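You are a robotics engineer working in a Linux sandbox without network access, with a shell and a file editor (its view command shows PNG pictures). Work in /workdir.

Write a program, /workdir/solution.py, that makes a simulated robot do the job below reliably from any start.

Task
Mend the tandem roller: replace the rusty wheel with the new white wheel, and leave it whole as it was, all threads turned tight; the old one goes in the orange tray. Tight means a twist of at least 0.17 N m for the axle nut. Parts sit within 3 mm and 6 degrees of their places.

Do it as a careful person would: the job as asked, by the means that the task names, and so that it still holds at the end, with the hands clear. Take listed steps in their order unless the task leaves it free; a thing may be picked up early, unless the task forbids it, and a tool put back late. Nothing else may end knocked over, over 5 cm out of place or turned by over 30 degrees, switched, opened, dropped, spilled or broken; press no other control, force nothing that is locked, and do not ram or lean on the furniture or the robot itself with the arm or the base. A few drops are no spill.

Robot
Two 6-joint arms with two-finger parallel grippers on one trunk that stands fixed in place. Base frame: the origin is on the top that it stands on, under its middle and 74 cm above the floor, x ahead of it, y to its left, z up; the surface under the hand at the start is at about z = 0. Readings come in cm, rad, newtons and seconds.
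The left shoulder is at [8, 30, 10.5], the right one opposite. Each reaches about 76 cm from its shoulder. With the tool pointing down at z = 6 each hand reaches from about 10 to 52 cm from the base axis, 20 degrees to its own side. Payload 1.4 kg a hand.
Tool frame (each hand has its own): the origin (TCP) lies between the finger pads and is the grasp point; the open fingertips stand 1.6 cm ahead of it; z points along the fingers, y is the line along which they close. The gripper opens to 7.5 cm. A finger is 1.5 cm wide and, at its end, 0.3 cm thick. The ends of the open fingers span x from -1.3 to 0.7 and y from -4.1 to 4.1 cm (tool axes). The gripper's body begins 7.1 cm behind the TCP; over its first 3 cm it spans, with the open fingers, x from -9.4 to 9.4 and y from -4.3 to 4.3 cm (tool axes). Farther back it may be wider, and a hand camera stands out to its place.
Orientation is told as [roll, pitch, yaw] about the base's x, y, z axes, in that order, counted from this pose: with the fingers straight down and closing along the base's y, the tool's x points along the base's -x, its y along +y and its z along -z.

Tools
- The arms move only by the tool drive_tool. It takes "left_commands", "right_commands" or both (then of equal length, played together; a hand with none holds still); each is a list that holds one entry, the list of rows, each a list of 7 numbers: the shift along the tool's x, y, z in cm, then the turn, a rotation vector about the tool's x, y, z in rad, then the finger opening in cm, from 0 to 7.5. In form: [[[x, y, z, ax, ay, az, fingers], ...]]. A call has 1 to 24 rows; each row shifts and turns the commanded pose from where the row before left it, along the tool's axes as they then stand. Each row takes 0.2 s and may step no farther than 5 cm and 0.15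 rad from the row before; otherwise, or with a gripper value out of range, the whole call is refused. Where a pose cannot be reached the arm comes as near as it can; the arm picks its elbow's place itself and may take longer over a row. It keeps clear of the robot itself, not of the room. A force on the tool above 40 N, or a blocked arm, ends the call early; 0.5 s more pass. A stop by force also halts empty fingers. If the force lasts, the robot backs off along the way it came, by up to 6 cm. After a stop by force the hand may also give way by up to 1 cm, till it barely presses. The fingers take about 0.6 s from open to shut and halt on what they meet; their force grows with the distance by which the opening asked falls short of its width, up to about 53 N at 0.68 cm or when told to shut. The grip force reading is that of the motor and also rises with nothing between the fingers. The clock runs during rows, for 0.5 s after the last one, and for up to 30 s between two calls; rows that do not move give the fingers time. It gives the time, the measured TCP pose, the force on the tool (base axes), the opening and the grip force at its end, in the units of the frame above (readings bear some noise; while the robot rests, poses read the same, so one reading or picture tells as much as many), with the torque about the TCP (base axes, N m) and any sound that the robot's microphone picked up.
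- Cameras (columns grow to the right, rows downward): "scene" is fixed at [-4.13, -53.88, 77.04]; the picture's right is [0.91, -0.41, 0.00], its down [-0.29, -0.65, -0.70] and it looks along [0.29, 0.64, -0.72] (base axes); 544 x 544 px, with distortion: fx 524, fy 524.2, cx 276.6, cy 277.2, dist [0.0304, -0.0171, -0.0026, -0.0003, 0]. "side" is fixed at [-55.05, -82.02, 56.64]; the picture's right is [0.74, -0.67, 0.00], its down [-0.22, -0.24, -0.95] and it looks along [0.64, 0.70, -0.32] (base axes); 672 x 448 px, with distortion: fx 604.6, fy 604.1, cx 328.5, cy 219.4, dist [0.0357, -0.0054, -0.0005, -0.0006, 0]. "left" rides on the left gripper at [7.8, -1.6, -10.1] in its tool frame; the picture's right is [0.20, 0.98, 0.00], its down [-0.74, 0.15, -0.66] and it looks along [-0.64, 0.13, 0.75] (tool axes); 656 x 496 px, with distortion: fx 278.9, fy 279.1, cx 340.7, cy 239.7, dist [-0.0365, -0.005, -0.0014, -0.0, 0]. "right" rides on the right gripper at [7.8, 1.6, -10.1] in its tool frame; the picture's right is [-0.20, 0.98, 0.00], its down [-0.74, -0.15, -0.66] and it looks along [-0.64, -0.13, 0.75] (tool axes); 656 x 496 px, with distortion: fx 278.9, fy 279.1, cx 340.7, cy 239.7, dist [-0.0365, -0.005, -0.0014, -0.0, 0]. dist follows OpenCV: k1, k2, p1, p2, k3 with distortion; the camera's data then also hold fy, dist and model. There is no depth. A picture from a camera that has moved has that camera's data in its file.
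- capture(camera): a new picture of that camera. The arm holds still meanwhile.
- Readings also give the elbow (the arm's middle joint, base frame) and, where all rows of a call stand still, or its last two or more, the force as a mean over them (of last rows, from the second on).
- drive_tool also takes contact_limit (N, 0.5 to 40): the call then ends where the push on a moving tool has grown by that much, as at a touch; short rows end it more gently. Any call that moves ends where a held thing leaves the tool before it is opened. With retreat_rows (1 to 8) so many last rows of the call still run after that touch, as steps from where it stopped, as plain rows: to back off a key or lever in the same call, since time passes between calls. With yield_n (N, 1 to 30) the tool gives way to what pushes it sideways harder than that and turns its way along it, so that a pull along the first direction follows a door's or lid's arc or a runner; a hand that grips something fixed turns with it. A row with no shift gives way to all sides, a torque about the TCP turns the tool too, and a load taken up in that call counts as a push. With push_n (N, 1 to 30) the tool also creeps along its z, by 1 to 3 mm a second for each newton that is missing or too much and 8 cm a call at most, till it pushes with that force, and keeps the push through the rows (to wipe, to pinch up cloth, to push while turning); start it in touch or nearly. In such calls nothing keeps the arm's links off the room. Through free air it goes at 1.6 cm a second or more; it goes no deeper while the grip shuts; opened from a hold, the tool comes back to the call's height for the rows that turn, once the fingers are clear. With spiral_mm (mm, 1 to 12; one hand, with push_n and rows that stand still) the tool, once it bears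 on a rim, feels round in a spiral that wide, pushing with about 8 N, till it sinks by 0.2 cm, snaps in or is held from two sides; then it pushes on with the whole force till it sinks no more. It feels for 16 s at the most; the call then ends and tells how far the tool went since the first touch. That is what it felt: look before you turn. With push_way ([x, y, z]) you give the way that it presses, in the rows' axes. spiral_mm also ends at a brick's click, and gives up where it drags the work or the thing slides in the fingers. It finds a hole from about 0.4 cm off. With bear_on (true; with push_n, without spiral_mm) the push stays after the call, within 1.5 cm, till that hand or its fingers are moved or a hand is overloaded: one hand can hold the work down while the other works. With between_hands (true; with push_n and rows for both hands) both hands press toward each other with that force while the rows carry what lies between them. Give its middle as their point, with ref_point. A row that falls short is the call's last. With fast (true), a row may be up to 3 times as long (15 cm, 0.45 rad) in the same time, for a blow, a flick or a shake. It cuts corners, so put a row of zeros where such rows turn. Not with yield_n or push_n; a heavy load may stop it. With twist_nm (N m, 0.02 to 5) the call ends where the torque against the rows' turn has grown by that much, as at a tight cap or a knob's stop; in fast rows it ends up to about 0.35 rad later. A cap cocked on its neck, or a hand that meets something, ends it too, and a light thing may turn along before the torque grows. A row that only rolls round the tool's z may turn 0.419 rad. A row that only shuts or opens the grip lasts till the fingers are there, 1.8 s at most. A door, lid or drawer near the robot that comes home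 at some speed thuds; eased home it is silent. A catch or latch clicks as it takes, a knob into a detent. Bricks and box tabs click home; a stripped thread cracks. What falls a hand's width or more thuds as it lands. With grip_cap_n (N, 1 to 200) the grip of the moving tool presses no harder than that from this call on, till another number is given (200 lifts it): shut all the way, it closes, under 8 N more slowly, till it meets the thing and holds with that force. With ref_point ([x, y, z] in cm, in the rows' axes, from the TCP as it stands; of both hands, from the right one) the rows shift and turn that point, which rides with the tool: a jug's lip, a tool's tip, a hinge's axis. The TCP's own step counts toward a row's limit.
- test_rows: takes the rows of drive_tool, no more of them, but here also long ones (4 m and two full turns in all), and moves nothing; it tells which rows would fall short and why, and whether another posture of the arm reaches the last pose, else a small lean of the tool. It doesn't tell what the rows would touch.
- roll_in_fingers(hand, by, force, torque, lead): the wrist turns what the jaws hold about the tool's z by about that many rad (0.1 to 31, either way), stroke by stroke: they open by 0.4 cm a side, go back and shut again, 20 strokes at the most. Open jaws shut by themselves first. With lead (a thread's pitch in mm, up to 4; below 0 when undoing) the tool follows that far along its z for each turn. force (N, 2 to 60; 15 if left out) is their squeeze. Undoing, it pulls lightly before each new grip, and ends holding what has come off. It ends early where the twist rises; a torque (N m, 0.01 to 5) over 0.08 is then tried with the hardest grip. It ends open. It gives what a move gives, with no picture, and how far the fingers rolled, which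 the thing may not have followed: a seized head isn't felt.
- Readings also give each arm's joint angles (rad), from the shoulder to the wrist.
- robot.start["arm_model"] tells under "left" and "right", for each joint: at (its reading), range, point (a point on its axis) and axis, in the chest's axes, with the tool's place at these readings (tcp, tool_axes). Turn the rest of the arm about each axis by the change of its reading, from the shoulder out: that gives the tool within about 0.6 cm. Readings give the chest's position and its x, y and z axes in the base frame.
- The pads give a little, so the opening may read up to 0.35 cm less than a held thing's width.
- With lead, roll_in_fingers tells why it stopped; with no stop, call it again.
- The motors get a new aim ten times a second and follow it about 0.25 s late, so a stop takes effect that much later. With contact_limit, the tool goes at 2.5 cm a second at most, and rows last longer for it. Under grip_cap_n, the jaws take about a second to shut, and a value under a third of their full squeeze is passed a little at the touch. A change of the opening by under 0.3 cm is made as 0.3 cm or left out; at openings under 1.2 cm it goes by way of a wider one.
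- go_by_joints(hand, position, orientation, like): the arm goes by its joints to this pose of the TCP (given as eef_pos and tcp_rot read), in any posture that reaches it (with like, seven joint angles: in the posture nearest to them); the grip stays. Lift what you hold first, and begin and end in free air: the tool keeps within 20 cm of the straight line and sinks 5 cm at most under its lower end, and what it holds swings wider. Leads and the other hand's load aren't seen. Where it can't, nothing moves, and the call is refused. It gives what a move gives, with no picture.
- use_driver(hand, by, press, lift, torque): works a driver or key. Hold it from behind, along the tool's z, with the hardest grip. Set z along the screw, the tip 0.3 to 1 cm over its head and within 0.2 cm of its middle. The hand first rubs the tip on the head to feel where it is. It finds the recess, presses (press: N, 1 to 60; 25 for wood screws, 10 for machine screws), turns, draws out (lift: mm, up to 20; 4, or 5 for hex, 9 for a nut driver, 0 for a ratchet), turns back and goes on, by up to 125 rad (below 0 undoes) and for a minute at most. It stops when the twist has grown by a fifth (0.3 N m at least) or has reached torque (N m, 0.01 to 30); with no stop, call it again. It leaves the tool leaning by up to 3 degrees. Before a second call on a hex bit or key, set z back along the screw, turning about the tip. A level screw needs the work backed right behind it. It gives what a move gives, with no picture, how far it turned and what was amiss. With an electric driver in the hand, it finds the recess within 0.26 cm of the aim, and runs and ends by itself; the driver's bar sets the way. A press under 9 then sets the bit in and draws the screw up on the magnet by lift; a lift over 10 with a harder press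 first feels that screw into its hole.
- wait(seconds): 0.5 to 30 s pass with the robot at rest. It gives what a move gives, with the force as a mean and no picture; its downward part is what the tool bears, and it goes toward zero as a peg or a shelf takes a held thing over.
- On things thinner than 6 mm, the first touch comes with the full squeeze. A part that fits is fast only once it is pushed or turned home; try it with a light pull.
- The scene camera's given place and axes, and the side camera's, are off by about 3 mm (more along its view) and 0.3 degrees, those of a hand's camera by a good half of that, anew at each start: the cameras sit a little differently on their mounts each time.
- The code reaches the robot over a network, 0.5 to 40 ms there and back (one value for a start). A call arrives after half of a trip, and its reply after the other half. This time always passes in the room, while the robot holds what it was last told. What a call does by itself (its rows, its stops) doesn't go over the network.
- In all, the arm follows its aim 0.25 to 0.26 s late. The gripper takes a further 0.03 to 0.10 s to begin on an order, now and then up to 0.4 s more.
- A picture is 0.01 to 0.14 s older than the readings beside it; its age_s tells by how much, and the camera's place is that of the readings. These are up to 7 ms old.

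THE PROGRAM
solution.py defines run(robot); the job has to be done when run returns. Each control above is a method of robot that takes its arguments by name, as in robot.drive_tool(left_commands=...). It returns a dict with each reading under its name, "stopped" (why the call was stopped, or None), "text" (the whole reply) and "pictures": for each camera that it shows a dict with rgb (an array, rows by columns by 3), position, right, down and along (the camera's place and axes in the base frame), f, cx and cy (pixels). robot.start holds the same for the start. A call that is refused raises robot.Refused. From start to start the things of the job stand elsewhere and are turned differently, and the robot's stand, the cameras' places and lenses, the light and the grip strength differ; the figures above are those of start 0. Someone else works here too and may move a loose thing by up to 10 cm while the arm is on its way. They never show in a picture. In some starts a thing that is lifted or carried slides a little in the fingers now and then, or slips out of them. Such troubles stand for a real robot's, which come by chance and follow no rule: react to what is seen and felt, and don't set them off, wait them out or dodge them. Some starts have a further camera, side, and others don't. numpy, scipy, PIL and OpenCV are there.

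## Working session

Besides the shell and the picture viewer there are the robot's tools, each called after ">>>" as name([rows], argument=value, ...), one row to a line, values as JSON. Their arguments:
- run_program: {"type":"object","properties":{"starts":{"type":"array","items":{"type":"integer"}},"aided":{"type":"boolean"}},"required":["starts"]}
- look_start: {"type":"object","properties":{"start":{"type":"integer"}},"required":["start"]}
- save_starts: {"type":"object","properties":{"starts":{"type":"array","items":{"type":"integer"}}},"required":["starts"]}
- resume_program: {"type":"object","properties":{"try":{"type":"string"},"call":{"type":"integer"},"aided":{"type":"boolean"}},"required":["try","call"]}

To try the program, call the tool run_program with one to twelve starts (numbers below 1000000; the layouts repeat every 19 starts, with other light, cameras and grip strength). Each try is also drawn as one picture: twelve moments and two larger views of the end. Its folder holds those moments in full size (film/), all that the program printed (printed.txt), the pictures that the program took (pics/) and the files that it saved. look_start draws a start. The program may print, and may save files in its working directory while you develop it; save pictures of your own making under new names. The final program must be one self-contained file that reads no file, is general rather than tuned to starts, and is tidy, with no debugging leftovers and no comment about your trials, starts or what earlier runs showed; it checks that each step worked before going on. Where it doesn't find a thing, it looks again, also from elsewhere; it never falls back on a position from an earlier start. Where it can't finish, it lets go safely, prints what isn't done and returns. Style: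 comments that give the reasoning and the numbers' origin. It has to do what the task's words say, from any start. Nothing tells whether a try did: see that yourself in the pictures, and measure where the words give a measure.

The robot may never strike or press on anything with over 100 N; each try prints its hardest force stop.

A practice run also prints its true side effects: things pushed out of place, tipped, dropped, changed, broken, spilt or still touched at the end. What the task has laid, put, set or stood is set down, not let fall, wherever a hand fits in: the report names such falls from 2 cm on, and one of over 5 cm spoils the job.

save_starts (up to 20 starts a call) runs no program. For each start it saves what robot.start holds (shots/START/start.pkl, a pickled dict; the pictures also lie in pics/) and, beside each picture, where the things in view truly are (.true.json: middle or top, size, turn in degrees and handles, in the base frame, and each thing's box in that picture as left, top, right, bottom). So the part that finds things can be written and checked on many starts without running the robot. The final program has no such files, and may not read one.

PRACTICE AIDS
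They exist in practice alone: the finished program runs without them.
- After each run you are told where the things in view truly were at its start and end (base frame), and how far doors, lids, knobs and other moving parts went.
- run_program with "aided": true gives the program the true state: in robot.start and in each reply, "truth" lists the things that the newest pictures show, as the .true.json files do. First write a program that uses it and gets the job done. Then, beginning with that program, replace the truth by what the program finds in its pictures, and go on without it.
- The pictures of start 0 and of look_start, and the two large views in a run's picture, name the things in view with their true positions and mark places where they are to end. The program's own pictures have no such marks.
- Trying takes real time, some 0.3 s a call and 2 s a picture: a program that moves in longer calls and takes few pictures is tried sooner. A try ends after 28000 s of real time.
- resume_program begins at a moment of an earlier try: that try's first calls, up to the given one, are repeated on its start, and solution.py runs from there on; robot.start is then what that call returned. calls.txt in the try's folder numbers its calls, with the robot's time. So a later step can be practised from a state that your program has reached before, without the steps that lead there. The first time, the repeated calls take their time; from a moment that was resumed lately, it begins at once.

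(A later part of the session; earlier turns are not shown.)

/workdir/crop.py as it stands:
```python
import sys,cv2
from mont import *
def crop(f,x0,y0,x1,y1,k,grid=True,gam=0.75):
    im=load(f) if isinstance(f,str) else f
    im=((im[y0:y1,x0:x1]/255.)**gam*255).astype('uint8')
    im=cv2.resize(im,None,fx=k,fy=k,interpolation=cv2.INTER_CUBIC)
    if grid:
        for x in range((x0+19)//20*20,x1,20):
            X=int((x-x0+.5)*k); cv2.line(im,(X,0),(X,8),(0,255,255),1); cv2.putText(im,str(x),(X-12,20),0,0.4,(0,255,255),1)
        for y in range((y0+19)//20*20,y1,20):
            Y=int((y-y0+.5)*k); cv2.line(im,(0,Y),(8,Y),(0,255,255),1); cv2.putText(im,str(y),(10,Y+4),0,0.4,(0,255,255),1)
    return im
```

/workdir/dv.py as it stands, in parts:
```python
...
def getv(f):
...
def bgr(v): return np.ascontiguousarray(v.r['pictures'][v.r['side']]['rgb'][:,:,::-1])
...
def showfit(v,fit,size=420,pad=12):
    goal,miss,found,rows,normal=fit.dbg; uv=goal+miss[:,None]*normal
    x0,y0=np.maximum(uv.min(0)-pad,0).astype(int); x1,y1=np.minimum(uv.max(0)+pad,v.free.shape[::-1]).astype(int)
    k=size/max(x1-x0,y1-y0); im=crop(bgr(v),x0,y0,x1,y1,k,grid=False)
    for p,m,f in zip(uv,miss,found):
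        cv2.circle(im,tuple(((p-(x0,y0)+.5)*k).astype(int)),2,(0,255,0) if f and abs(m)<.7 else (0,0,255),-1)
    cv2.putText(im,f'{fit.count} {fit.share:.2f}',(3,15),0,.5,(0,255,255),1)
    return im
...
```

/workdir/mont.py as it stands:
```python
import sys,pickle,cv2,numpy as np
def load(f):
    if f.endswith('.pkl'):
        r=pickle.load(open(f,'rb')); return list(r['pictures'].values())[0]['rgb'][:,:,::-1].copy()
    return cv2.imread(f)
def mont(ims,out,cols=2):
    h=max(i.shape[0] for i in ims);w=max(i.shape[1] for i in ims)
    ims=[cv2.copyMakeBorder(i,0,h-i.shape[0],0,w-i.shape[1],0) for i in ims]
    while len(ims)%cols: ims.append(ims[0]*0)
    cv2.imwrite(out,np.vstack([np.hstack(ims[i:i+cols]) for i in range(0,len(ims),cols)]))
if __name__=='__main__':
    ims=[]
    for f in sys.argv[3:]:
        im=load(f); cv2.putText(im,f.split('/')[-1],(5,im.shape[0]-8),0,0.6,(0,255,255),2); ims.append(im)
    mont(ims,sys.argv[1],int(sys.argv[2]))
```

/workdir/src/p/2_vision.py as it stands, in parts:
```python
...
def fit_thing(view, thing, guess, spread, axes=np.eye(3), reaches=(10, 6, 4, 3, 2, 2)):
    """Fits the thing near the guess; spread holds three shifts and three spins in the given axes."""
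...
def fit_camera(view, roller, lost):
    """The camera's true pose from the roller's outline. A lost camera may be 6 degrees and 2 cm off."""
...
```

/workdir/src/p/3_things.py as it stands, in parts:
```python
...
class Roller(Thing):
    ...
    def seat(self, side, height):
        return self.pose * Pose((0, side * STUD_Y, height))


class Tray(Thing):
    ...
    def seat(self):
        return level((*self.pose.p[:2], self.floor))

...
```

```bash
cd /workdir; cat > tmp/sum.sh <<'E'
#!/bin/sh
# one line per step: calls/time, plus troubles and tighten results
for d in "$@"; do echo "## $d: $(grep -E '=== STEP' $d/log.txt | awk '{printf "%s:%s%s ", $5,$1,$2}')"; grep -E "PRINT|tighten (True|False)|!!" $d/log.txt | cut -c1-190 | head -${N:-8}; done
E
chmod +x tmp/sum.sh; tmp/sum.sh runs/015_start[013]; awk '/STEP 5/,/STEP 8/' runs/015_start1/log.txt | grep -v "look" | cut -c1-175
```

```text
## runs/015_start0: 0:[00s] 1:[10s] 2:[54126s] 3:[118269s] 4:[134285s] 5:[135285s] 6:[155309s] 7:[193347s] 8:[244391s] 9:[310544s] 
[300 534s] !! ['stopped in row 6 (left hand): the torque grew by the amount asked; the commanded pose is now the measured one']
[308 542s] tighten True [0.   0.26 0.25 0.31 0.36]
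[408 630s] PRINT Trying again: the nut is not on its stud.
[442 668s] PRINT Trying again: the nut is not on its stud.
[471 704s] PRINT Trying again: the nut is not on its stud.
[502 740s] PRINT Trying again: the nut is not on its stud.
[536 778s] PRINT Trying again: the nut is not on its stud.
[565 812s] PRINT FAILED tighten the second nut Trouble('the nut is not on its stud')
## runs/015_start1: 0:[00s] 1:[10s] 2:[49120s] 3:[106242s] 4:[122258s] 5:[123258s] 6:[146292s] 7:[183332s] 8:[217370s] 9:[304536s] 
[291 523s] !! ['stopped in row 6 (left hand): the torque grew by the amount asked; the commanded pose is now the measured one']
[301 533s] tighten True [0.   0.2  0.16 0.16 0.24 0.27 0.3 ]
[382 681s] !! ['stopped in row 14 (left hand): the torque grew by the amount asked; the commanded pose is now the measured one']
[394 692s] tighten True [0.   0.12 0.16 0.24 0.24 0.33 0.33]
[398 700s] PRINT done
## runs/015_start3: 0:[00s] 1:[10s] 2:[42114s] 3:[98241s] 4:[118264s] 5:[119264s] 6:[141295s] 7:[205365s] 8:[249406s] 9:[319559s] 
[167 326s] !! ['stopped in row 6 (right hand): the force on the tool passed its limit at 40 N (the readings are from after the']
[167 326s] PRINT Trying again: the right hand stopped in row 6 (right hand): the force on the tool passed its limit at 40 N (the readings are from after the stop); the commanded pose is now 
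[304 544s] !! ['stopped in row 5 (left hand): the torque grew by the amount asked; the commanded pose is now the measured one']
[317 556s] tighten True [0.   0.21 0.23 0.25 0.34 0.26 0.17 0.25 0.31 0.36]
[398 712s] !! ['stopped in row 7 (right hand): the torque grew by the amount asked; the commanded pose is now the measured one']
[406 720s] tighten True [0.   0.19 0.18 0.31 0.31]
[410 727s] PRINT done
[123 258s] === STEP 5 put the rusty wheel in the tray real 496s
[124 258s] go right [-6.59 -7.63 10.  ] 49 tilt 0
[124 258s] go left [ 2.15 22.97 11.54] 0 tilt 1
[127 267s] go right [ -2.72 -25.03  10.  ] 22 tilt 0
[129 270s]    seen orange tray 70 0.95 [  0.02 -23.64  -0.  ] tilt 0.6 yaw 0.1 1.0 true [  0.  -23.5   0. ] tilt 0 yaw -90.0
[129 270s] go right [ 0.  -3.6  3.4] -60 tilt 0
[131 275s]    seen rusty wheel 69 0.78 [-0.01 -3.63  1.61] tilt 0.6 yaw 0.0 1.0 true [ 0.  -3.6  1.6] tilt 0 yaw -90.0
[131 275s]    seen rusty wheel 70 0.8 [-0.01 -3.66  1.55] tilt 0.4 yaw 0.0 1.0 true [ 0.  -3.6  1.6] tilt 0 yaw -90.0
[132 278s]    travel [-0.01 -3.66  3.35] -> [-0.03 -3.64  3.28] yaw -60 tilt 0.1 w 6.29 g 0.1 F [0.7, -0.4, 1.5] T 0.05
[133 279s]    jaws 3.8 [-0.03 -3.65  3.28] yaw -60 tilt 0.1 w 4.76 g 48.1 F [-0.4, -0.9, 2.2] T 0.04
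[134 280s]    travel [-0.03 -3.65  7.48] -> [-0.01 -3.77  7.07] yaw -60 tilt 0.7 w 4.76 g 48.7 F [-2.6, -2.3, -4.4] T 0.02
[135 281s]    travel [-0.03 -3.65  7.78] -> [-0.02 -3.73  7.61] yaw -60 tilt 0.6 w 4.76 g 48.2 F [-0.9, -0.4, -2.0] T 0.02
[136 281s]    held rusty wheel 66 0.75 [-0.03 -3.7   5.8 ] tilt 0.7 yaw -60.2 [0.06 0.01 1.67] x [ 0.07  0.01 -0.05 -0.    0.01  0.  ] true [ 0.  -3.7  5.8] tilt 1 yaw -90.0
[136 281s] go right [  0.06 -23.64   6.07] 15 tilt 1
[138 285s]    held rusty wheel 77 0.88 [ -0.01 -23.55   4.06] tilt 1.0 yaw 14.9 [0.09 0.03 1.64] x [ 0.03  0.01 -0.03 -0.    0.01  0.  ] true [  0.1 -23.4   3.9] tilt 1 yaw -1
[139 285s]    seen orange tray 74 1.0 [ -0.02 -23.64   0.03] tilt 0.0 yaw -0.1 0.82 true [  0.  -23.5   0. ] tilt 0 yaw -90.0
[139 285s] go right [  0.05 -23.65   2.04] 15 tilt 1
[141 287s]    held rusty wheel 71 0.81 [ -0.06 -23.6    1.65] tilt 0.3 yaw 15.0 [0.09 0.03 1.64] x [-0.  0. -0. -0. -0.  0.] true [  0.1 -23.4   1.5] tilt 1 yaw -15.0
[142 288s]    travel [  0.05 -23.65   1.84] -> [  0.01 -23.68   2.12] yaw 15 tilt 0.8 w 4.76 g 48.3 F [0.7, 1.6, 4.8] T -0.01
[144 290s]    jaws 6.3 [ -0.03 -23.58   2.2 ] yaw 15 tilt 0.8 w 6.34 g 0.1 F [-0.9, -0.3, -0.8] T 0.0
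[145 292s]    travel [ -0.03 -23.58   4.9 ] -> [  0.1  -23.59   5.06] yaw 15 tilt 0.6 w 6.34 g 0.0 F [0.6, -0.2, -1.5] T -0.01
[146 292s]    seen rusty wheel 79 0.9 [ -0.06 -23.65   0.51] tilt 0.7 yaw 15.0 1.0 true [  0.  -23.5   0.4] tilt 0 yaw -15.0
[146 292s] === STEP 6 put the new wheel on real 562s
[146 292s] go right [-11.17   3.33   1.8 ] 30 tilt 0
[148 296s]    seen new white wheel 81 0.92 [-11.28   3.25   0.01] tilt 0.1 yaw -0.0 1.0 true [-11.1   3.3   0. ] tilt 0 yaw -147.0
[149 299s]    travel [-11.28   3.25   4.62] -> [-11.4    3.17   4.15] yaw 90 tilt 1.0 w 6.34 g 0.1 F [4.5, 8.0, 1.7] T -0.07
[150 301s]    travel [-11.28   3.25   1.81] -> [-11.28   2.92   1.81] yaw 90 tilt 0.9 w 6.34 g 0.1 F [2.8, 8.0, 1.2] T -0.06
[152 302s]    settle 0.53 calls 2
[153 303s]    jaws 3.8 [-11.23   3.29   1.76] yaw 90 tilt 0.6 w 4.71 g 44.3 F [1.8, 1.8, 0.4] T -0.05
[154 304s]    travel [-11.23   3.29   2.97] -> [-11.04   3.66   3.02] yaw 90 tilt 1.1 w 4.71 g 44.2 F [-1.1, -0.6, -2.1] T 0.0
[155 304s]    held new white wheel 73 0.83 [-11.03   3.73   1.47] tilt 1.1 yaw 90.1 [-0.05  0.02  1.55] x [-0.08  0.02 -0.19 -0.   -0.   -0.  ] true [-10.9   3.7   1.2] tilt 1
[155 304s] go right [-0.04 -3.57  3.15] -60 tilt 0
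[158 312s]    held new white wheel 62 0.7 [-0.07 -3.57  5.45] tilt 1.0 yaw -59.5 [-0.07  0.02  1.53] x [-0.01 -0.   -0.02  0.   -0.01  0.  ] true [ 0.  -3.6  5.4] tilt 1 yaw 6
[159 313s]    travel [-0.03 -3.57  6.33] -> [ 0.07 -3.62  5.96] yaw -60 tilt 0.7 w 4.71 g 44.3 F [5.7, 5.4, 0.4] T 0.1
[164 317s]    settle 0.9 calls 5
[165 317s]    held new white wheel 65 0.74 [ 0.09 -3.63  4.73] tilt 0.3 yaw -59.0 [-0.06  0.01  1.53] x [ 0.   -0.    0.01 -0.    0.   -0.  ] true [ 0.1 -3.6  4.7] tilt 0 yaw 
[174 324s]    settle 0.9 calls 9
[175 324s]    held new white wheel 62 0.7 [-0.04 -3.59  4.78] tilt 0.2 yaw -58.5 [-0.08  0.01  1.55] x [-0.01 -0.    0.01 -0.   -0.   -0.  ] true [ 0.  -3.6  4.7] tilt 1 yaw 6
[176 325s]    travel [-0.03 -3.56  5.6 ] -> [-0.06 -3.46  5.7 ] yaw -60 tilt 0.9 w 4.71 g 44.0 F [4.5, 4.1, 0.2] T 0.06
[177 325s]    held new white wheel 64 0.73 [ 0.01 -3.55  4.16] tilt 0.2 yaw -59.5 [-0.07  0.01  1.55] x [ 0.  0. -0. -0.  0. -0.] true [ 0.  -3.6  4.1] tilt 1 yaw 64.0
[178 327s]    travel [-0.03 -3.56  2.95] -> [-0.17 -3.41  3.43] yaw -60 tilt 0.9 w 4.71 g 44.1 F [0.0, -0.7, 1.2] T 0.09
[179 329s]    travel [-0.03 -3.56  2.65] -> [-0.03 -3.61  3.07] yaw -60 tilt 0.9 w 4.71 g 43.7 F [0.6, 0.9, 2.5] T 0.06
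[181 330s]    jaws 6.3 [-0.03 -3.54  3.14] yaw -60 tilt 0.9 w 6.32 g 0.1 F [-0.3, -0.1, -1.2] T -0.02
[182 332s]    travel [-0.03 -3.54  7.35] -> [ 0.09 -3.47  7.53] yaw -60 tilt 1.2 w 6.32 g 0.1 F [0.4, 0.7, -3.0] T 0.0
[183 332s]    seen new white wheel 82 0.93 [ 0.04 -3.63  1.56] tilt 0.4 yaw -60.0 1.0 true [ 0.  -3.6  1.6] tilt 0 yaw 63.0
[183 332s] === STEP 7 put the side plate back real 645s
[183 332s] go left [-13.77 -11.29   2.29] -90 tilt 0
[183 332s] go right [  2.32 -35.83  12.2 ] 0 tilt 1
[186 342s]    seen side plate 109 0.94 [-16.36 -11.31   0.15] tilt 0.6 yaw -0.0 0.99 true [-16.2 -11.4   0. ] tilt 0 yaw -90.0
[187 343s]    travel [-13.75 -11.31   2.25] -> [-13.75 -11.2    2.29] yaw -90 tilt 0.1 w 2.16 g 0.0 F [0.8, -0.1, 0.8] T 0.06
[188 344s]    jaws 0 [-13.7  -11.19   2.28] yaw -90 tilt 0.1 w 0.34 g 50.5 F [-0.4, 0.5, 3.7] T 0.02
[189 345s]    travel [-13.7  -11.19   3.34] -> [-13.54 -11.4    3.32] yaw -90 tilt 0.4 w 0.34 g 50.8 F [-0.6, 0.7, -2.4] T 0.01
[190 345s]    held side plate 87 0.94 [-16.28 -11.58   1.09] tilt 0.6 yaw -0.3 [-0.1  -2.62  2.17] x [ 0.01 -0.01  0.05  0.   -0.    0.  ] true [-16.1 -11.7   0.9] tilt 0 yaw 
[191 345s] overview scene
[192 345s] spot side plate [-10.42  11.08  -0.  ]
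[192 345s] go left [-7.8  11.18  2.17] -90 tilt 0
[194 349s]    held side plate 87 0.94 [-10.63  11.22   1.18] tilt 0.3 yaw 0.4 [-0.11 -2.62  2.19] x [-0.    0.    0.02 -0.   -0.   -0.  ] true [-10.6  11.1   1.1] tilt 0 yaw -
[195 351s]    travel [-7.8  11.17  1.99] -> [-8.08 11.26  2.23] yaw -90 tilt 1.1 w 0.34 g 51.1 F [1.0, -1.2, 6.6] T 0.03
[197 352s]    jaws 2.18 [-8.15 11.3   2.25] yaw -90 tilt 1.4 w 2.16 g 0.1 F [-0.7, 0.3, -0.1] T -0.02
[198 354s]    travel [-8.15 11.3   4.5 ] -> [-8.14 11.33  4.76] yaw -90 tilt 1.1 w 2.16 g 0.1 F [-0.4, 0.3, -1.0] T 0.0
[199 354s]    seen side plate 106 0.94 [-10.69  11.29   0.09] tilt 0.1 yaw 0.3 0.98 true [-10.6  11.2   0. ] tilt 0 yaw -90.0
[199 354s] go left [-8.08 11.3   2.19] -90 tilt 0
[201 355s]    seen side plate 96 0.88 [-10.69  11.28   0.06] tilt 0.6 yaw 0.3 0.97 true [-10.6  11.2   0. ] tilt 0 yaw -90.0
[202 356s]    travel [-8.08 11.29  2.16] -> [-8.39 11.39  2.04] yaw -90 tilt 0.5 w 2.16 g 0.1 F [-0.2, -0.3, 2.6] T -0.07
[203 357s]    settle 0.82 calls 1
[204 358s]    jaws 0 [-8.09 11.29  2.12] yaw -90 tilt 0.0 w 0.34 g 50.6 F [-0.8, 2.5, -0.6] T 0.0
[205 360s]    travel [-8.09 11.29  3.26] -> [-8.07 11.29  3.08] yaw -90 tilt 0.2 w 0.34 g 51.2 F [0.2, 0.8, -4.1] T -0.03
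[206 360s]    held side plate 84 0.9 [-10.66  11.23   1.01] tilt 0.4 yaw 0.2 [-0.   -2.62  2.05] x [-0.01 -0.01 -0.01 -0.    0.01  0.  ] true [-10.6  11.1   0.9] tilt 0 yaw -9
[206 360s] go left [2.62 0.01 5.34] -90 tilt 0
[208 362s]    held side plate 85 0.91 [0.12 0.02 5.33] tilt 2.1 yaw 0.1 [ 0.01 -2.61  2.  ] x [ 0.01  0.01 -0.05  0.   -0.01 -0.  ] true [0.1 0.1 5.1] tilt 2 yaw -90.0
[209 364s]    travel [ 2.61 -0.02  6.8 ] -> [2.6  0.04 6.86] yaw -90 tilt 0.1 w 0.34 g 50.8 F [-6.2, 6.9, -4.4] T -0.05
[210 364s]    held side plate 85 0.91 [0.03 0.07 4.88] tilt 0.3 yaw 0.4 [ 0.04 -2.6   1.96] x [ 0.03  0.   -0.04  0.   -0.   -0.  ] true [0.  0.1 4.8] tilt 0 yaw -90.0
[211 365s]    travel [ 2.6  -0.05  6.01] -> [ 2.58 -0.08  5.97] yaw -90 tilt 0.2 w 0.34 g 51.1 F [-0.7, 1.4, 0.3] T -0.01
[212 365s]    held side plate 90 0.97 [-0.04  0.01  4.04] tilt 0.3 yaw 0.1 [ 0.03 -2.61  1.98] x [-0.01 -0.    0.02  0.    0.    0.  ] true [0.  0.  3.9] tilt 1 yaw -90.0
[213 367s]    travel [ 2.6  -0.03  5.08] -> [2.54 0.05 5.38] yaw -90 tilt 0.1 w 0.34 g 50.0 F [6.7, -3.4, 2.6] T 0.0
[215 368s]    jaws 2.18 [2.47 0.13 5.4 ] yaw -90 tilt 0.4 w 2.16 g 0.1 F [-2.5, 1.7, -1.7] T 0.01
[216 370s]    travel [2.47 0.13 7.81] -> [2.43 0.21 7.61] yaw -90 tilt 1.1 w 2.16 g 0.0 F [7.1, -4.8, 1.5] T -0.04
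[217 370s]    seen side plate 103 0.94 [-0.09  0.1   3.37] tilt 0.2 yaw 0.1 0.99 true [-0.1  0.   3.3] tilt 0 yaw -90.0
[217 370s] === STEP 8 tighten the first nut real 715s
```

```bash
cd /workdir && f() { sed -e 's/ g [0-9.]* F/ F/' -e 's/  */ /g' | cut -c1-165; }; echo "--- 1: nut on"; awk '/STEP 8/,/STEP 9/' runs/015_start1/log.txt | grep -v "look" | f | awk 'NR<=22 || NR>56'; echo "--- 0: second nut"; awk '/STEP 9/,/PRINT/' runs/015_start0/log.txt | f | tail -n +9 | grep -v look | head -50
```

```text
--- 1: nut on
[217 370s] === STEP 8 tighten the first nut real 715s
[217 370s] go left [-8.92 -2.42 2. ] -45 tilt 0
[219 373s] seen axle nut 55 0.98 [-8.89 -2.29 0.03] tilt 0.2 yaw -45.2 1.0 true [-8.8 -2.3 0. ] tilt 0 yaw -39.0
[220 375s] travel [-8.89 -2.29 1.93] -> [-9.02 -2.19 2.12] yaw -45 tilt 0.3 w 3.74 F [-1.3, 1.5, 1.7] T -0.03
[222 376s] settle 0.84 calls 2
[223 378s] jaws 1.4 [-8.85 -2.38 2.03] yaw -45 tilt 0.5 w 2.26 F [0.6, -1.4, 0.7] T 0.01
[224 379s] travel [-8.85 -2.38 3.21] -> [-8.71 -2.45 3.36] yaw -45 tilt 0.7 w 2.26 F [-1.0, -0.4, -2.2] T -0.02
[225 379s] held axle nut 54 0.96 [-8.83 -2.61 1.25] tilt 0.6 yaw -45.4 [0.01 0.01 2.04] x [-0.09 0.01 0.04 -0. 0. 0. ] true [-8.8 -2.5 1.3] tilt 0 yaw -38.0
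[225 379s] go left [-0.01 3.59 6.24] -90 tilt 0
[227 382s] held axle nut 53 0.95 [0.1 3.46 6.05] tilt 0.3 yaw -89.4 [-0. 0.01 2.09] x [-0.02 0. 0.05 -0. 0.01 0. ] true [0.1 3.5 6.1] tilt 1 yaw -83.0
[228 383s] travel [-0.01 3.63 6.89] -> [-0.09 3.51 7.12] yaw -90 tilt 0.9 w 2.26 F [-0.2, -0.9, 1.2] T 0.05
[231 385s] settle 0.87 calls 3
[232 385s] held axle nut 52 0.93 [0. 3.59 4.85] tilt 0.5 yaw -90.1 [0. 0.01 2.08] x [ 0.01 0. -0.01 -0. 0. 0. ] true [0. 3.7 4.9] tilt 0 yaw -83.0
[233 387s] travel [-0.01 3.62 6.13] -> [-0.16 3.68 6.56] yaw -90 tilt 0.8 w 2.26 F [4.0, -4.3, 2.6] T -0.06
[234 387s] held axle nut 53 0.95 [-0.11 3.7 4.52] tilt 0.2 yaw -90.1 [0.01 0.01 2.07] x [ 0.01 -0. -0.01 0. -0.01 -0. ] true [-0.1 3.8 4.6] tilt 0 yaw -83.0
[235 388s] travel [-0.01 3.6 6.87] -> [-0.01 3.54 6.98] yaw -90 tilt 0.5 w 2.26 F [-4.2, 3.3, -1.7] T -0.07
[243 394s] settle 0.64 calls 8
[244 394s] held axle nut 51 0.91 [-0. 3.61 4.85] tilt 0.4 yaw -89.4 [0.02 0.01 2.06] x [ 0.01 -0. -0.01 -0. 0.01 0. ] true [0. 3.7 4.9] tilt 1 yaw -82.0
[245 396s] travel [-0.01 3.61 6.11] -> [-0.1 3.64 6.56] yaw -90 tilt 1.1 w 2.26 F [2.9, -4.7, 5.7] T 0.03
[246 396s] held axle nut 53 0.95 [-0.13 3.63 4.54] tilt 0.0 yaw -89.8 [0.03 0.01 2.05] x [ 0.01 -0. -0.01 -0. -0. 0. ] true [-0.1 3.7 4.6] tilt 1 yaw -83.0
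[247 397s] travel [-0. 3.49 6.85] -> [0. 3.42 6.99] yaw -90 tilt 1.2 w 2.26 F [-5.2, 3.5, -1.7] T 0.07
[255 403s] settle 0.93 calls 8
[291 523s] roll -235 [0.17 3.71 5.67] yaw 32 tilt 0.2 w 2.29 F [3.9, -0.7, 3.4] T -0.22 true [0. 3.6 3.6] tilt 0 yaw -93.0
[292 525s] roll -32 [-0.09 3.53 5.67] yaw 2 tilt 0.3 w 3.77 F [-5.1, 3.6, -2.0] T 0.04 true [0. 3.6 3.6] tilt 0 yaw -92.0
[293 525s] height axle nut 56 1.0 [0.01 3.6 3.61] tilt 0.0 yaw 0.0 true [0. 3.6 3.6] tilt 0 yaw -92.0
[294 526s] roll -11 [-0.04 3.43 5.57] yaw -9 tilt 0.1 w 3.77 F [-4.8, 3.4, -1.2] T 0.04 true [0. 3.6 3.6] tilt 0 yaw -92.0
[295 527s] jaws 1.4 [-0.04 3.63 5.6 ] yaw -9 tilt 0.5 w 2.26 F [-6.1, 4.6, 0.6] T 0.08
[301 533s] tighten True [0. 0.2 0.16 0.16 0.24 0.27 0.3 ]
[302 534s] jaws 3.8 [0.03 3.59 5.59] yaw -26 tilt 0.2 w 3.82 F [-2.3, 2.8, -0.4] T 0.05
[303 535s] travel [0.03 3.59 7.71] -> [-0.01 3.61 7.39] yaw -26 tilt 0.2 w 3.82 F [-3.8, 2.8, -1.4] T 0.08
[304 536s] travel [0.03 3.59 8.01] -> [0.11 3.54 8.15] yaw -26 tilt 0.2 w 3.82 F [-0.4, 0.3, -1.4] T 0.07
[304 536s] === STEP 9 tighten the second nut real 1051s
--- 0: second nut
[317 552s] travel [-8.63 -8.94 3.04] -> [-8.65 -8.81 2.71] yaw -60 tilt 0.4 w 2.24 F [0.1, 0.8, -2.8] T -0.04
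[318 553s] travel [-8.63 -8.94 3.34] -> [-8.8 -8.93 2.92] yaw -60 tilt 0.3 w 2.24 F [0.8, -0.6, -2.1] T -0.02
[319 553s] held axle nut 52 0.93 [-8.71 -9.11 1.01] tilt 0.2 yaw -60.1 [-0.22 -0.01 1.82] x [-0.19 -0.01 -0.02 -0. -0. -0. ] true [-8.5 -9.1 0.9] tilt 0 yaw 140.0
[319 553s] go left [ 0.16 -3.46 6.02] -135 tilt 0
[320 554s] travel [-8.8 -8.92 3.15] -> [-8.79 -8.86 3.06] yaw -60 tilt 0.5 w 2.24 F [-0.7, 1.5, -1.9] T -0.06
[322 558s] held axle nut 51 0.91 [ 0.03 -3.4 5.15] tilt 0.6 yaw -134.6 [-0.23 -0.01 1.84] x [-0.01 -0. 0.02 -0. -0. -0. ] true [ 0.1 -3.4 5.2] tilt 1 yaw 65.0
[323 559s] travel [ 0.17 -3.45 6.64] -> [ 0.03 -3.35 6.4 ] yaw -135 tilt 0.9 w 2.24 F [3.8, -4.8, 2.1] T -0.02
[333 567s] settle 1.69 calls 10
[334 567s] held axle nut 51 0.91 [ 0.08 -3.49 4.6 ] tilt 0.6 yaw -135.9 [-0.24 -0.02 1.84] x [-0. -0. 0. 0. 0. 0.] true [ 0.1 -3.4 4.6] tilt 1 yaw 64.0
[343 574s] settle 0.76 calls 9
[344 574s] held axle nut 50 0.89 [ 0. -3.61 4.76] tilt 0.5 yaw -136.2 [-0.23 -0.01 1.84] x [ 0. 0. -0.01 0. -0. 0. ] true [ 0.1 -3.5 4.8] tilt 0 yaw 64.0
[345 575s] travel [ 0.17 -3.45 5.89] -> [ 0.21 -3.35 6.38] yaw -135 tilt 0.7 w 2.24 F [3.3, -5.3, 4.7] T -0.09
[346 575s] held axle nut 50 0.89 [ 0.03 -3.47 4.56] tilt 0.5 yaw -135.1 [-0.23 -0.02 1.83] x [ 0. -0. -0. 0. 0. 0.] true [ 0.1 -3.4 4.6] tilt 1 yaw 65.0
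[347 576s] travel [ 0.17 -3.45 6.64] -> [ 0.29 -3.44 6.73] yaw -135 tilt 0.4 w 2.24 F [-0.3, 1.3, -3.1] T -0.01
[350 578s] settle 0.76 calls 3
[351 578s] held axle nut 50 0.89 [ 0.06 -3.62 4.84] tilt 0.1 yaw -134.2 [-0.24 -0.02 1.84] x [-0.01 0. 0.01 0. -0. 0. ] true [ 0.1 -3.5 4.9] tilt 0 yaw 66.0
[352 580s] travel [ 0.17 -3.45 5.9 ] -> [ 0.11 -3.42 6.35] yaw -134 tilt 0.3 w 2.24 F [3.3, -4.9, 4.3] T 0.08
[353 580s] held axle nut 51 0.91 [-0.04 -3.5 4.53] tilt 0.3 yaw -134.2 [-0.24 -0.01 1.85] x [0. 0. 0.01 0. 0.01 0. ] true [ 0. -3.4 4.6] tilt 0 yaw 66.0
[354 581s] travel [ 0.09 -3.53 6.65] -> [ 0.21 -3.47 6.75] yaw -134 tilt 0.5 w 2.24 F [-2.5, 4.7, -3.2] T 0.02
[359 585s] settle 0.79 calls 5
[360 585s] held axle nut 52 0.93 [-0.02 -3.74 4.88] tilt 0.5 yaw -134.3 [-0.24 -0.01 1.85] x [-0.01 -0. 0. -0. -0. -0. ] true [ 0. -3.6 4.9] tilt 1 yaw 65.0
[361 586s] travel [ 0.09 -3.53 5.9 ] -> [ 0.1 -3.47 6.37] yaw -135 tilt 1.2 w 2.24 F [0.5, -2.3, 5.9] T 0.02
[362 586s] held axle nut 49 0.88 [-0.12 -3.57 4.53] tilt 0.7 yaw -134.8 [-0.25 -0.01 1.85] x [-0. 0. 0. 0. -0. 0.] true [-0.1 -3.5 4.6] tilt 1 yaw 65.0
[363 587s] travel [ 0.26 -3.35 6.65] -> [ 0.49 -3.35 6.83] yaw -134 tilt 0.7 w 2.24 F [-2.8, 3.2, -1.8] T 0.02
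[373 595s] settle 1.77 calls 10
[374 595s] held axle nut 52 0.93 [-0.03 -3.66 4.96] tilt 0.4 yaw -135.9 [-0.24 -0.02 1.84] x [ 0.01 -0. -0.01 0. 0. 0. ] true [ 0. -3.6 5. ] tilt 0 yaw 64.0
[384 602s] settle 1.11 calls 10
[385 602s] held axle nut 50 0.89 [ 0.12 -3.49 4.71] tilt 0.7 yaw -135.1 [-0.23 -0.02 1.83] x [ 0.01 -0. -0. 0. 0. 0. ] true [ 0.1 -3.4 4.8] tilt 1 yaw 65.0
[386 604s] travel [ 0.25 -3.37 5.88] -> [ 0.28 -3.34 6.41] yaw -135 tilt 0.8 w 2.24 F [3.1, -4.5, 3.3] T -0.05
[387 604s] held axle nut 51 0.91 [ 0.13 -3.48 4.56] tilt 0.6 yaw -134.9 [-0.22 -0.02 1.82] x [ 0.01 -0. -0.01 -0. 0. -0. ] true [ 0.1 -3.4 4.6] tilt 1 yaw 65.0
[388 605s] travel [ 0.25 -3.54 6.62] -> [ 0.32 -3.57 6.89] yaw -134 tilt 0.6 w 2.24 F [-3.7, 5.1, -1.3] T -0.02
[395 610s] settle 0.85 calls 7
[396 610s] held axle nut 50 0.89 [ 0.13 -3.69 4.68] tilt 0.4 yaw -134.9 [-0.24 -0.02 1.83] x [-0.02 0. 0.01 0. -0.01 0. ] true [ 0.1 -3.6 4.7] tilt 0 yaw 65.0
[397 612s] travel [ 0.25 -3.54 5.88] -> [ 0.06 -3.67 5.96] yaw -135 tilt 0.4 w 2.24 F [4.5, -6.0, 2.6] T -0.03
[398 612s] held axle nut 51 0.91 [-0.03 -3.72 4.12] tilt 0.1 yaw -135.1 [-0.25 -0.01 1.87] x [-0.02 0.01 0.03 0. 0.01 0. ] true [ 0. -3.6 4.2] tilt 0 yaw 64.0
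[399 613s] travel [ 0.18 -3.43 5.87] -> [ 0.28 -3.43 5.98] yaw -135 tilt 0.4 w 2.24 F [4.4, -6.1, 3.3] T -0.02
[401 614s] jaws 3.8 [ 0.25 -3.46 5.97] yaw -135 tilt 0.5 w 3.84 F [1.2, -1.9, 0.4] T -0.03
[402 616s] travel [ 0.25 -3.46 8.23] -> [ 0.27 -3.5 8.19] yaw -135 tilt 0.5 w 3.84 F [-0.9, 1.1, -1.5] T 0.02
[403 616s] seen axle nut 55 0.98 [-0.01 -3.67 4.15] tilt 0.2 yaw -134.8 0.94 true [ 0. -3.6 4.2] tilt 0 yaw 64.0
[403 616s] go right [ 0. -3.6 6.1] 166 tilt 0
[403 616s] go left [ 7.16 28.69 11.39] 0 tilt 1
[408 630s] NOT axle nut 18 0.32 [ 0.02 -3.56 4.32] tilt 0.1 yaw -134.6 true [ 0. -3.6 4.2] tilt 0 yaw 64.0
[408 630s] PRINT Trying again: the nut is not on its stud.
```

```bash
cd /workdir && f() { sed -e 's/ g [0-9.]* F/ F/' -e 's/  */ /g' | cut -c1-165; }; echo "--- 2"; grep -n -B7 -A12 -m1 PRINT runs/015_start2/log.txt | f;  echo "--- 3"; awk '/STEP 6/,/STEP 7/' runs/015_start3/log.txt | f | head -44; cat > tmp/n4.py <<'E'
import sys; sys.path.insert(0,'/workdir')
from dv import *
v=getv('runs/015_start0/v0408_right.pkl'); j=v.job
fit=fit_thing(v,j.nuts[0],j.nuts[0].pose,(0.04, 0.04, 0.4, 0.01, 0.01, 0.01))
mont([bgr(v),showfit(v,fit,496,30)],'tmp/a.png',2)
E
python3 tmp/n4.py; grep "^\[408" runs/015_start0/log.txt
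```

```text
--- 2
23-[20 60s] look left 132 0.82 corr [-0.01 -0.04 -0. ] [ 0.1 -0. -0.1] at [0.1 3.48 5.93] yaw -166 tilt 0.1 w 3.76
24-[20 60s] NOT axle nut 12 0.21 [0. 3.59 4.05] tilt 0.0 yaw 0.0 true [0. 3.6 3.9] tilt 0 yaw 4.0
25-[21 65s] roll 235 [-0.13 3.52 5.84] yaw 68 tilt 0.9 w 2.23 F [-0.2, -0.8, -8.7] T -0.12 true [0. 3.6 4. ] tilt 0 yaw -124.0
26-[22 66s] !! ["left hand out of reach, approached as far as the arm can: row 1 (row 1: the arm can't take that pose from this"]
27-[22 66s] roll -233 [-0.13 3.53 5.77] yaw 68 tilt 0.9 w 3.83 F [0.0, 0.4, -0.3] T 0.01 true [0. 3.6 4. ] tilt 0 yaw -124.0
28-[26 70s] !! ['left hand out of reach, approached as far as the arm can: row 1 (row 1: joint 6 at its end (1 is at the should']
29-[26 70s] settle inf calls 4
30:[26 70s] PRINT Trying again: the left hand cannot reach [28. 6. 6.].
31-[26 70s] RECOVER left None
32-[27 70s] jaws 5.03 [-8.36 7.28 6.12] yaw 70 tilt 4.7 w 5.02 F [0.7, -1.4, -0.7] T -0.03
33-[27 70s] go left [0. 3.6 5.95] -166 tilt 0
34-[30 81s] look left 143 0.85 corr [ 0.02 -0.02 0.03] [-0.1 -0. -0. ] at [0.04 3.78 8.46] yaw -165 tilt 1.2 w 3.83
35-[30 81s] NOT axle nut 12 0.21 [0.01 3.58 4.09] tilt 0.1 yaw -0.2 true [0. 3.6 4. ] tilt 0 yaw -122.0
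36-[30 81s] go left [0. 3.6 5.95] -45 tilt 0
37-[32 87s] look left 143 0.96 corr [-0.12 -0.05 -0.03] [-0.6 -0.1 0. ] at [0.33 3.44 8.65] yaw -45 tilt 1.7 w 3.83
38-[32 87s] seen axle nut 56 1.0 [0.01 3.55 3.99] tilt 0.2 yaw -0.2 0.98 true [0. 3.6 4. ] tilt 0 yaw -122.0
39-[32 87s] === STEP 2 take the second nut off real 157s
40-[33 87s] go right [-1.71 -2.46 10. ] 55 tilt 0
41-[33 87s] go left [11.51 27.92 13.13] 0 tilt 1
42-[36 95s] look right 131 0.92 corr [ 0.23 0.68 -0.29] [-0.1 -0.9 0.7] at [-1.76 -1.68 9.83] yaw 56 tilt 0.6 w 7.51
--- 3
[141 295s] === STEP 6 put the new wheel on real 603s
[141 295s] go right [-19.74 0.8 1.8 ] 75 tilt 0
[143 300s] look right 30 1.0 corr [-0.15 -0.04 -0.14] [-0.3 0.3 0.2] at [-19.98 0.96 4.52] yaw 75 tilt 0.5 w 6.33
[143 300s] seen new white wheel 84 0.95 [-20.05 1.02 0.19] tilt 0.0 yaw -0.0 1.0 true [-19.7 1. 0. ] tilt 0 yaw 92.0
[144 301s] travel [-20.05 1.02 1.99] -> [-20. 0.99 2.08] yaw 75 tilt 0.2 w 6.33 F [0.2, 0.0, 1.6] T 0.04
[145 303s] jaws 3.8 [-20. 1. 2.08] yaw 75 tilt 0.3 w 4.58 F [1.5, 0.0, 5.1] T 0.01
[146 304s] travel [-20. 1. 3.1] -> [-19.93 1.03 2.98] yaw 75 tilt 0.4 w 4.58 F [0.3, -1.4, -3.6] T 0.01
[147 304s] look right 31 1.0 corr [-0.04 -0.02 -0.05] [-0.1 0.1 0.1] at [-19.98 1.01 2.93] yaw 75 tilt 0.4 w 4.58
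[147 304s] held new white wheel 60 0.68 [-19.96 1.04 1.05] tilt 0.3 yaw 75.1 [-0.04 0. 1.89] x [-0.03 0. -0.01 -0. -0. -0. ] true [-19.6 1.1 0.8] tilt 0 yaw 92.0
[147 304s] go right [-0.02 -3.57 3.49] -60 tilt 0
[150 310s] look right 77 1.0 corr [0.08 0.1 0.1 ] [ 0.2 -0.3 0. ] at [-0.31 -3.56 6.77] yaw -60 tilt 2.2 w 4.58
[150 310s] held new white wheel 56 0.64 [-0.35 -3.64 4.86] tilt 2.0 yaw -60.0 [-0.07 -0. 1.91] x [-0.03 -0.01 0.03 -0. -0.01 -0. ] true [-0.3 -3.6 4.7] tilt 2 yaw -4
[151 311s] travel [-0.02 -3.55 6.71] -> [-0.19 -3.73 6.49] yaw -60 tilt 0.8 w 4.58 F [3.7, 4.4, 0.2] T -0.06
[161 318s] settle 1.17 calls 10
[162 318s] look right 82 1.0 corr [0.03 0.02 0.02] [-0. -0.2 -0.1] at [ 0.02 -3.55 6.61] yaw -61 tilt 0.5 w 4.58
[162 318s] held new white wheel 61 0.69 [ 0.05 -3.62 4.69] tilt 0.4 yaw -61.0 [-0.09 -0.01 1.93] x [-0.02 -0. 0.01 -0. -0. -0. ] true [ 0.1 -3.6 4.7] tilt 0 yaw -44.
[163 320s] travel [-0.02 -3.54 5.98] -> [-0.08 -3.71 5.95] yaw -60 tilt 0.8 w 4.58 F [-0.4, -0.4, -0.2] T 0.0
[164 320s] look right 78 1.0 corr [-0. 0.01 0.02] [-0. 0. -0.] at [-0.08 -3.7 5.97] yaw -60 tilt 0.8 w 4.58
[164 320s] held new white wheel 58 0.66 [-0.06 -3.78 4.02] tilt 0.3 yaw -59.9 [-0.1 -0.01 1.94] x [-0.01 -0. 0.02 -0. -0. -0. ] true [ 0. -3.8 4. ] tilt 1 yaw -43.0
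[165 322s] travel [-0.02 -3.53 3.34] -> [-0.3 -3.65 5.18] yaw -60 tilt 1.9 w 4.58 F [1.6, -0.6, 13.8] T -0.07
[166 324s] travel [-0.02 -3.53 3.04] -> [-0.28 -3.67 5.16] yaw -60 tilt 1.8 w 4.58 F [1.5, -0.9, 14.5] T -0.03
[167 326s] !! ['stopped in row 6 (right hand): the force on the tool passed its limit at 40 N (the readings are from after the']
[167 326s] PRINT Trying again: the right hand stopped in row 6 (right hand): the force on the tool passed its limit at 40 N (the readings are from after the stop); t
[167 326s] RECOVER right new white wheel
[168 326s] overview scene
[169 326s] look right 69 1.0 corr [ 0.1 -0.08 -0.01] [ 0. -0. -0.2] at [-0.09 -3.54 3.52] yaw -60 tilt 1.8 w 4.58
[169 326s] spot new white wheel [ -9.75 -10.7 0. ]
[169 326s] go right [ -9.81 -10.74 1.94] 45 tilt 1
[170 328s] travel [-0.09 -3.54 7.71] -> [-0.2 -3.66 7.28] yaw -60 tilt 1.8 w 4.58 F [0.5, -0.6, -2.6] T 0.01
[171 329s] travel [-0.09 -3.54 8.01] -> [-0.12 -3.54 7.91] yaw -60 tilt 1.4 w 4.58 F [-0.5, -1.3, -2.6] T 0.04
[173 335s] travel [ -9.81 -10.74 1.94] -> [ -9.92 -10.86 1.94] yaw 45 tilt 1.4 w 4.58 F [0.3, -0.1, 5.1] T 0.04
[175 336s] jaws 6.3 [ -9.86 -10.89 1.97] yaw 45 tilt 1.4 w 6.3 F [-0.7, 0.0, -0.3] T -0.01
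[176 338s] travel [ -9.86 -10.89 4.42] -> [ -9.73 -10.74 4.44] yaw 45 tilt 1.3 w 6.3 F [-0.1, 0.4, -2.9] T 0.02
[176 338s] go right [ -9.86 -10.83 1.8 ] 45 tilt 0
[178 339s] look right 29 1.0 NOFIX [0. 0. 0.] [0. 0. 0.] at [ -9.8 -10.97 4.35] yaw 45 tilt 0.3 w 6.3
[178 339s] seen new white wheel 83 0.94 [ -9.73 -10.91 0.02] tilt 0.1 yaw 45.1 1.0 true [ -9.8 -10.9 0. ] tilt 0 yaw 62.0
[179 341s] travel [ -9.73 -10.91 1.82] -> [ -9.85 -10.91 1.76] yaw 45 tilt 0.3 w 6.3 F [-0.1, 0.3, 1.4] T -0.02
[180 342s] jaws 3.8 [ -9.84 -10.88 1.74] yaw 45 tilt 0.2 w 4.58 F [-0.9, -0.7, 4.0] T -0.03
[181 343s] travel [ -9.84 -10.88 2.93] -> [ -9.67 -10.75 2.97] yaw 45 tilt 0.4 w 4.58 F [0.9, 0.1, -1.8] T -0.03
[182 343s] look right 16 1.0 NOFIX [0. 0. 0.] [0. 0. 0.] at [ -9.67 -10.75 2.97] yaw 45 tilt 0.4 w 4.58
[182 343s] held new white wheel 60 0.68 [ -9.65 -10.73 1.27] tilt 0.2 yaw 45.0 [-0.02 -0. 1.7 ] x [ 0.04 -0. -0.02 -0. 0.01 0. ] true [ -9.7 -10.7 1.2] tilt 1 yaw 62
[182 343s] go right [ 0.01 -3.63 3.3 ] 120 tilt 0
[184 347s] look right 118 0.98 corr [ 0.04 0.02 -0.04] [0. 0.2 0. ] at [ 0.08 -3.68 7.44] yaw 120 tilt 0.7 w 4.58
[184 347s] held new white wheel 63 0.72 [ 0.05 -3.64 5.56] tilt 0.6 yaw 119.9 [-0.03 0.01 1.88] x [-0.01 0.01 0.18 0. -0.01 -0. ] true [ 0. -3.6 5.4] tilt 1 yaw 136.
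[408 630s] look right 138 0.82 corr [ 0.09 -0.15  0.  ] [-0.8  0.4 -0.2] at [ 0.08 -4.1   8.14] yaw 165 tilt 1.5 w 3.84
[408 630s]    NOT axle nut 18 0.32 [ 0.02 -3.56  4.32] tilt 0.1 yaw -134.6  true [ 0.  -3.6  4.2] tilt 0 yaw 64.0
[408 630s] PRINT Trying again: the nut is not on its stud.
[408 630s] RECOVER right None
```

View /workdir/tmp/a.png

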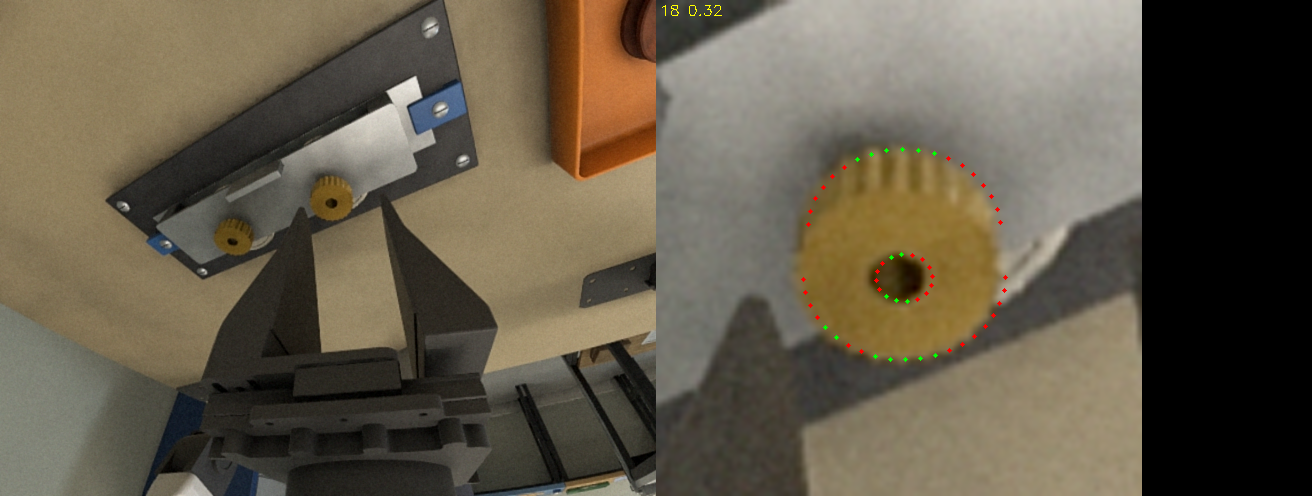

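```bash
cd /workdir && sed -n 20,23p runs/015_start2/calls.txt | cut -c1-300; ls runs/015_start2 | grep -v pkl; cat > tmp/r1.py <<'E'
import sys; sys.path.insert(0,'/workdir')
from dv import *
ims=[]
for f in ('015_start0/v0408_right','015_start2/v0020_left'):
    v=getv('runs/'+f+'.pkl'); j=v.job
    fit=fit_camera(v,j.roller,False); v.pose=fit.pose
    ims.append(showfit(v,fit,900,10))
    nf=fit_thing(v,j.nuts[0],j.roller.seat(-1 if 'right' in f else 1,4.),(.2,.2,.4,.01,.01,.01)); print(nf.x,nf.share)
    a=v.arm; print(a.q,a.aim,a.offsets,a.limits[5])
mont(ims,'tmp/a.png',1)
E
python3 tmp/r1.py
```

```text
20 60.0 s capture
21 65.0 s drive_tool
22 66.4 s drive_tool
23 67.2 s drive_tool
calls.txt
film
film.png
log.txt
pics
printed.txt
solution.py
[ 0.07  0.12  0.31 -0.    0.   -0.  ] 0.9821428571428571
[ 0.91  0.33  1.6   1.18  1.56 -1.93] [ 0.92  0.35  1.59  1.17  1.55 -1.94] [ 0.01  0.    0.01  0.03  0.02 -0.04] [-2.06  2.06]
[ 0.06 -0.15  0.02  0.   -0.   -0.  ] 0.9464285714285714
[ 0.98  0.2   1.86  1.07  1.57 -1.93] [ 0.97  0.18  1.88  1.06  1.58 -1.94] [-0.01  0.01 -0.   -0.   -0.    0.01] [-2.06  2.06]
```

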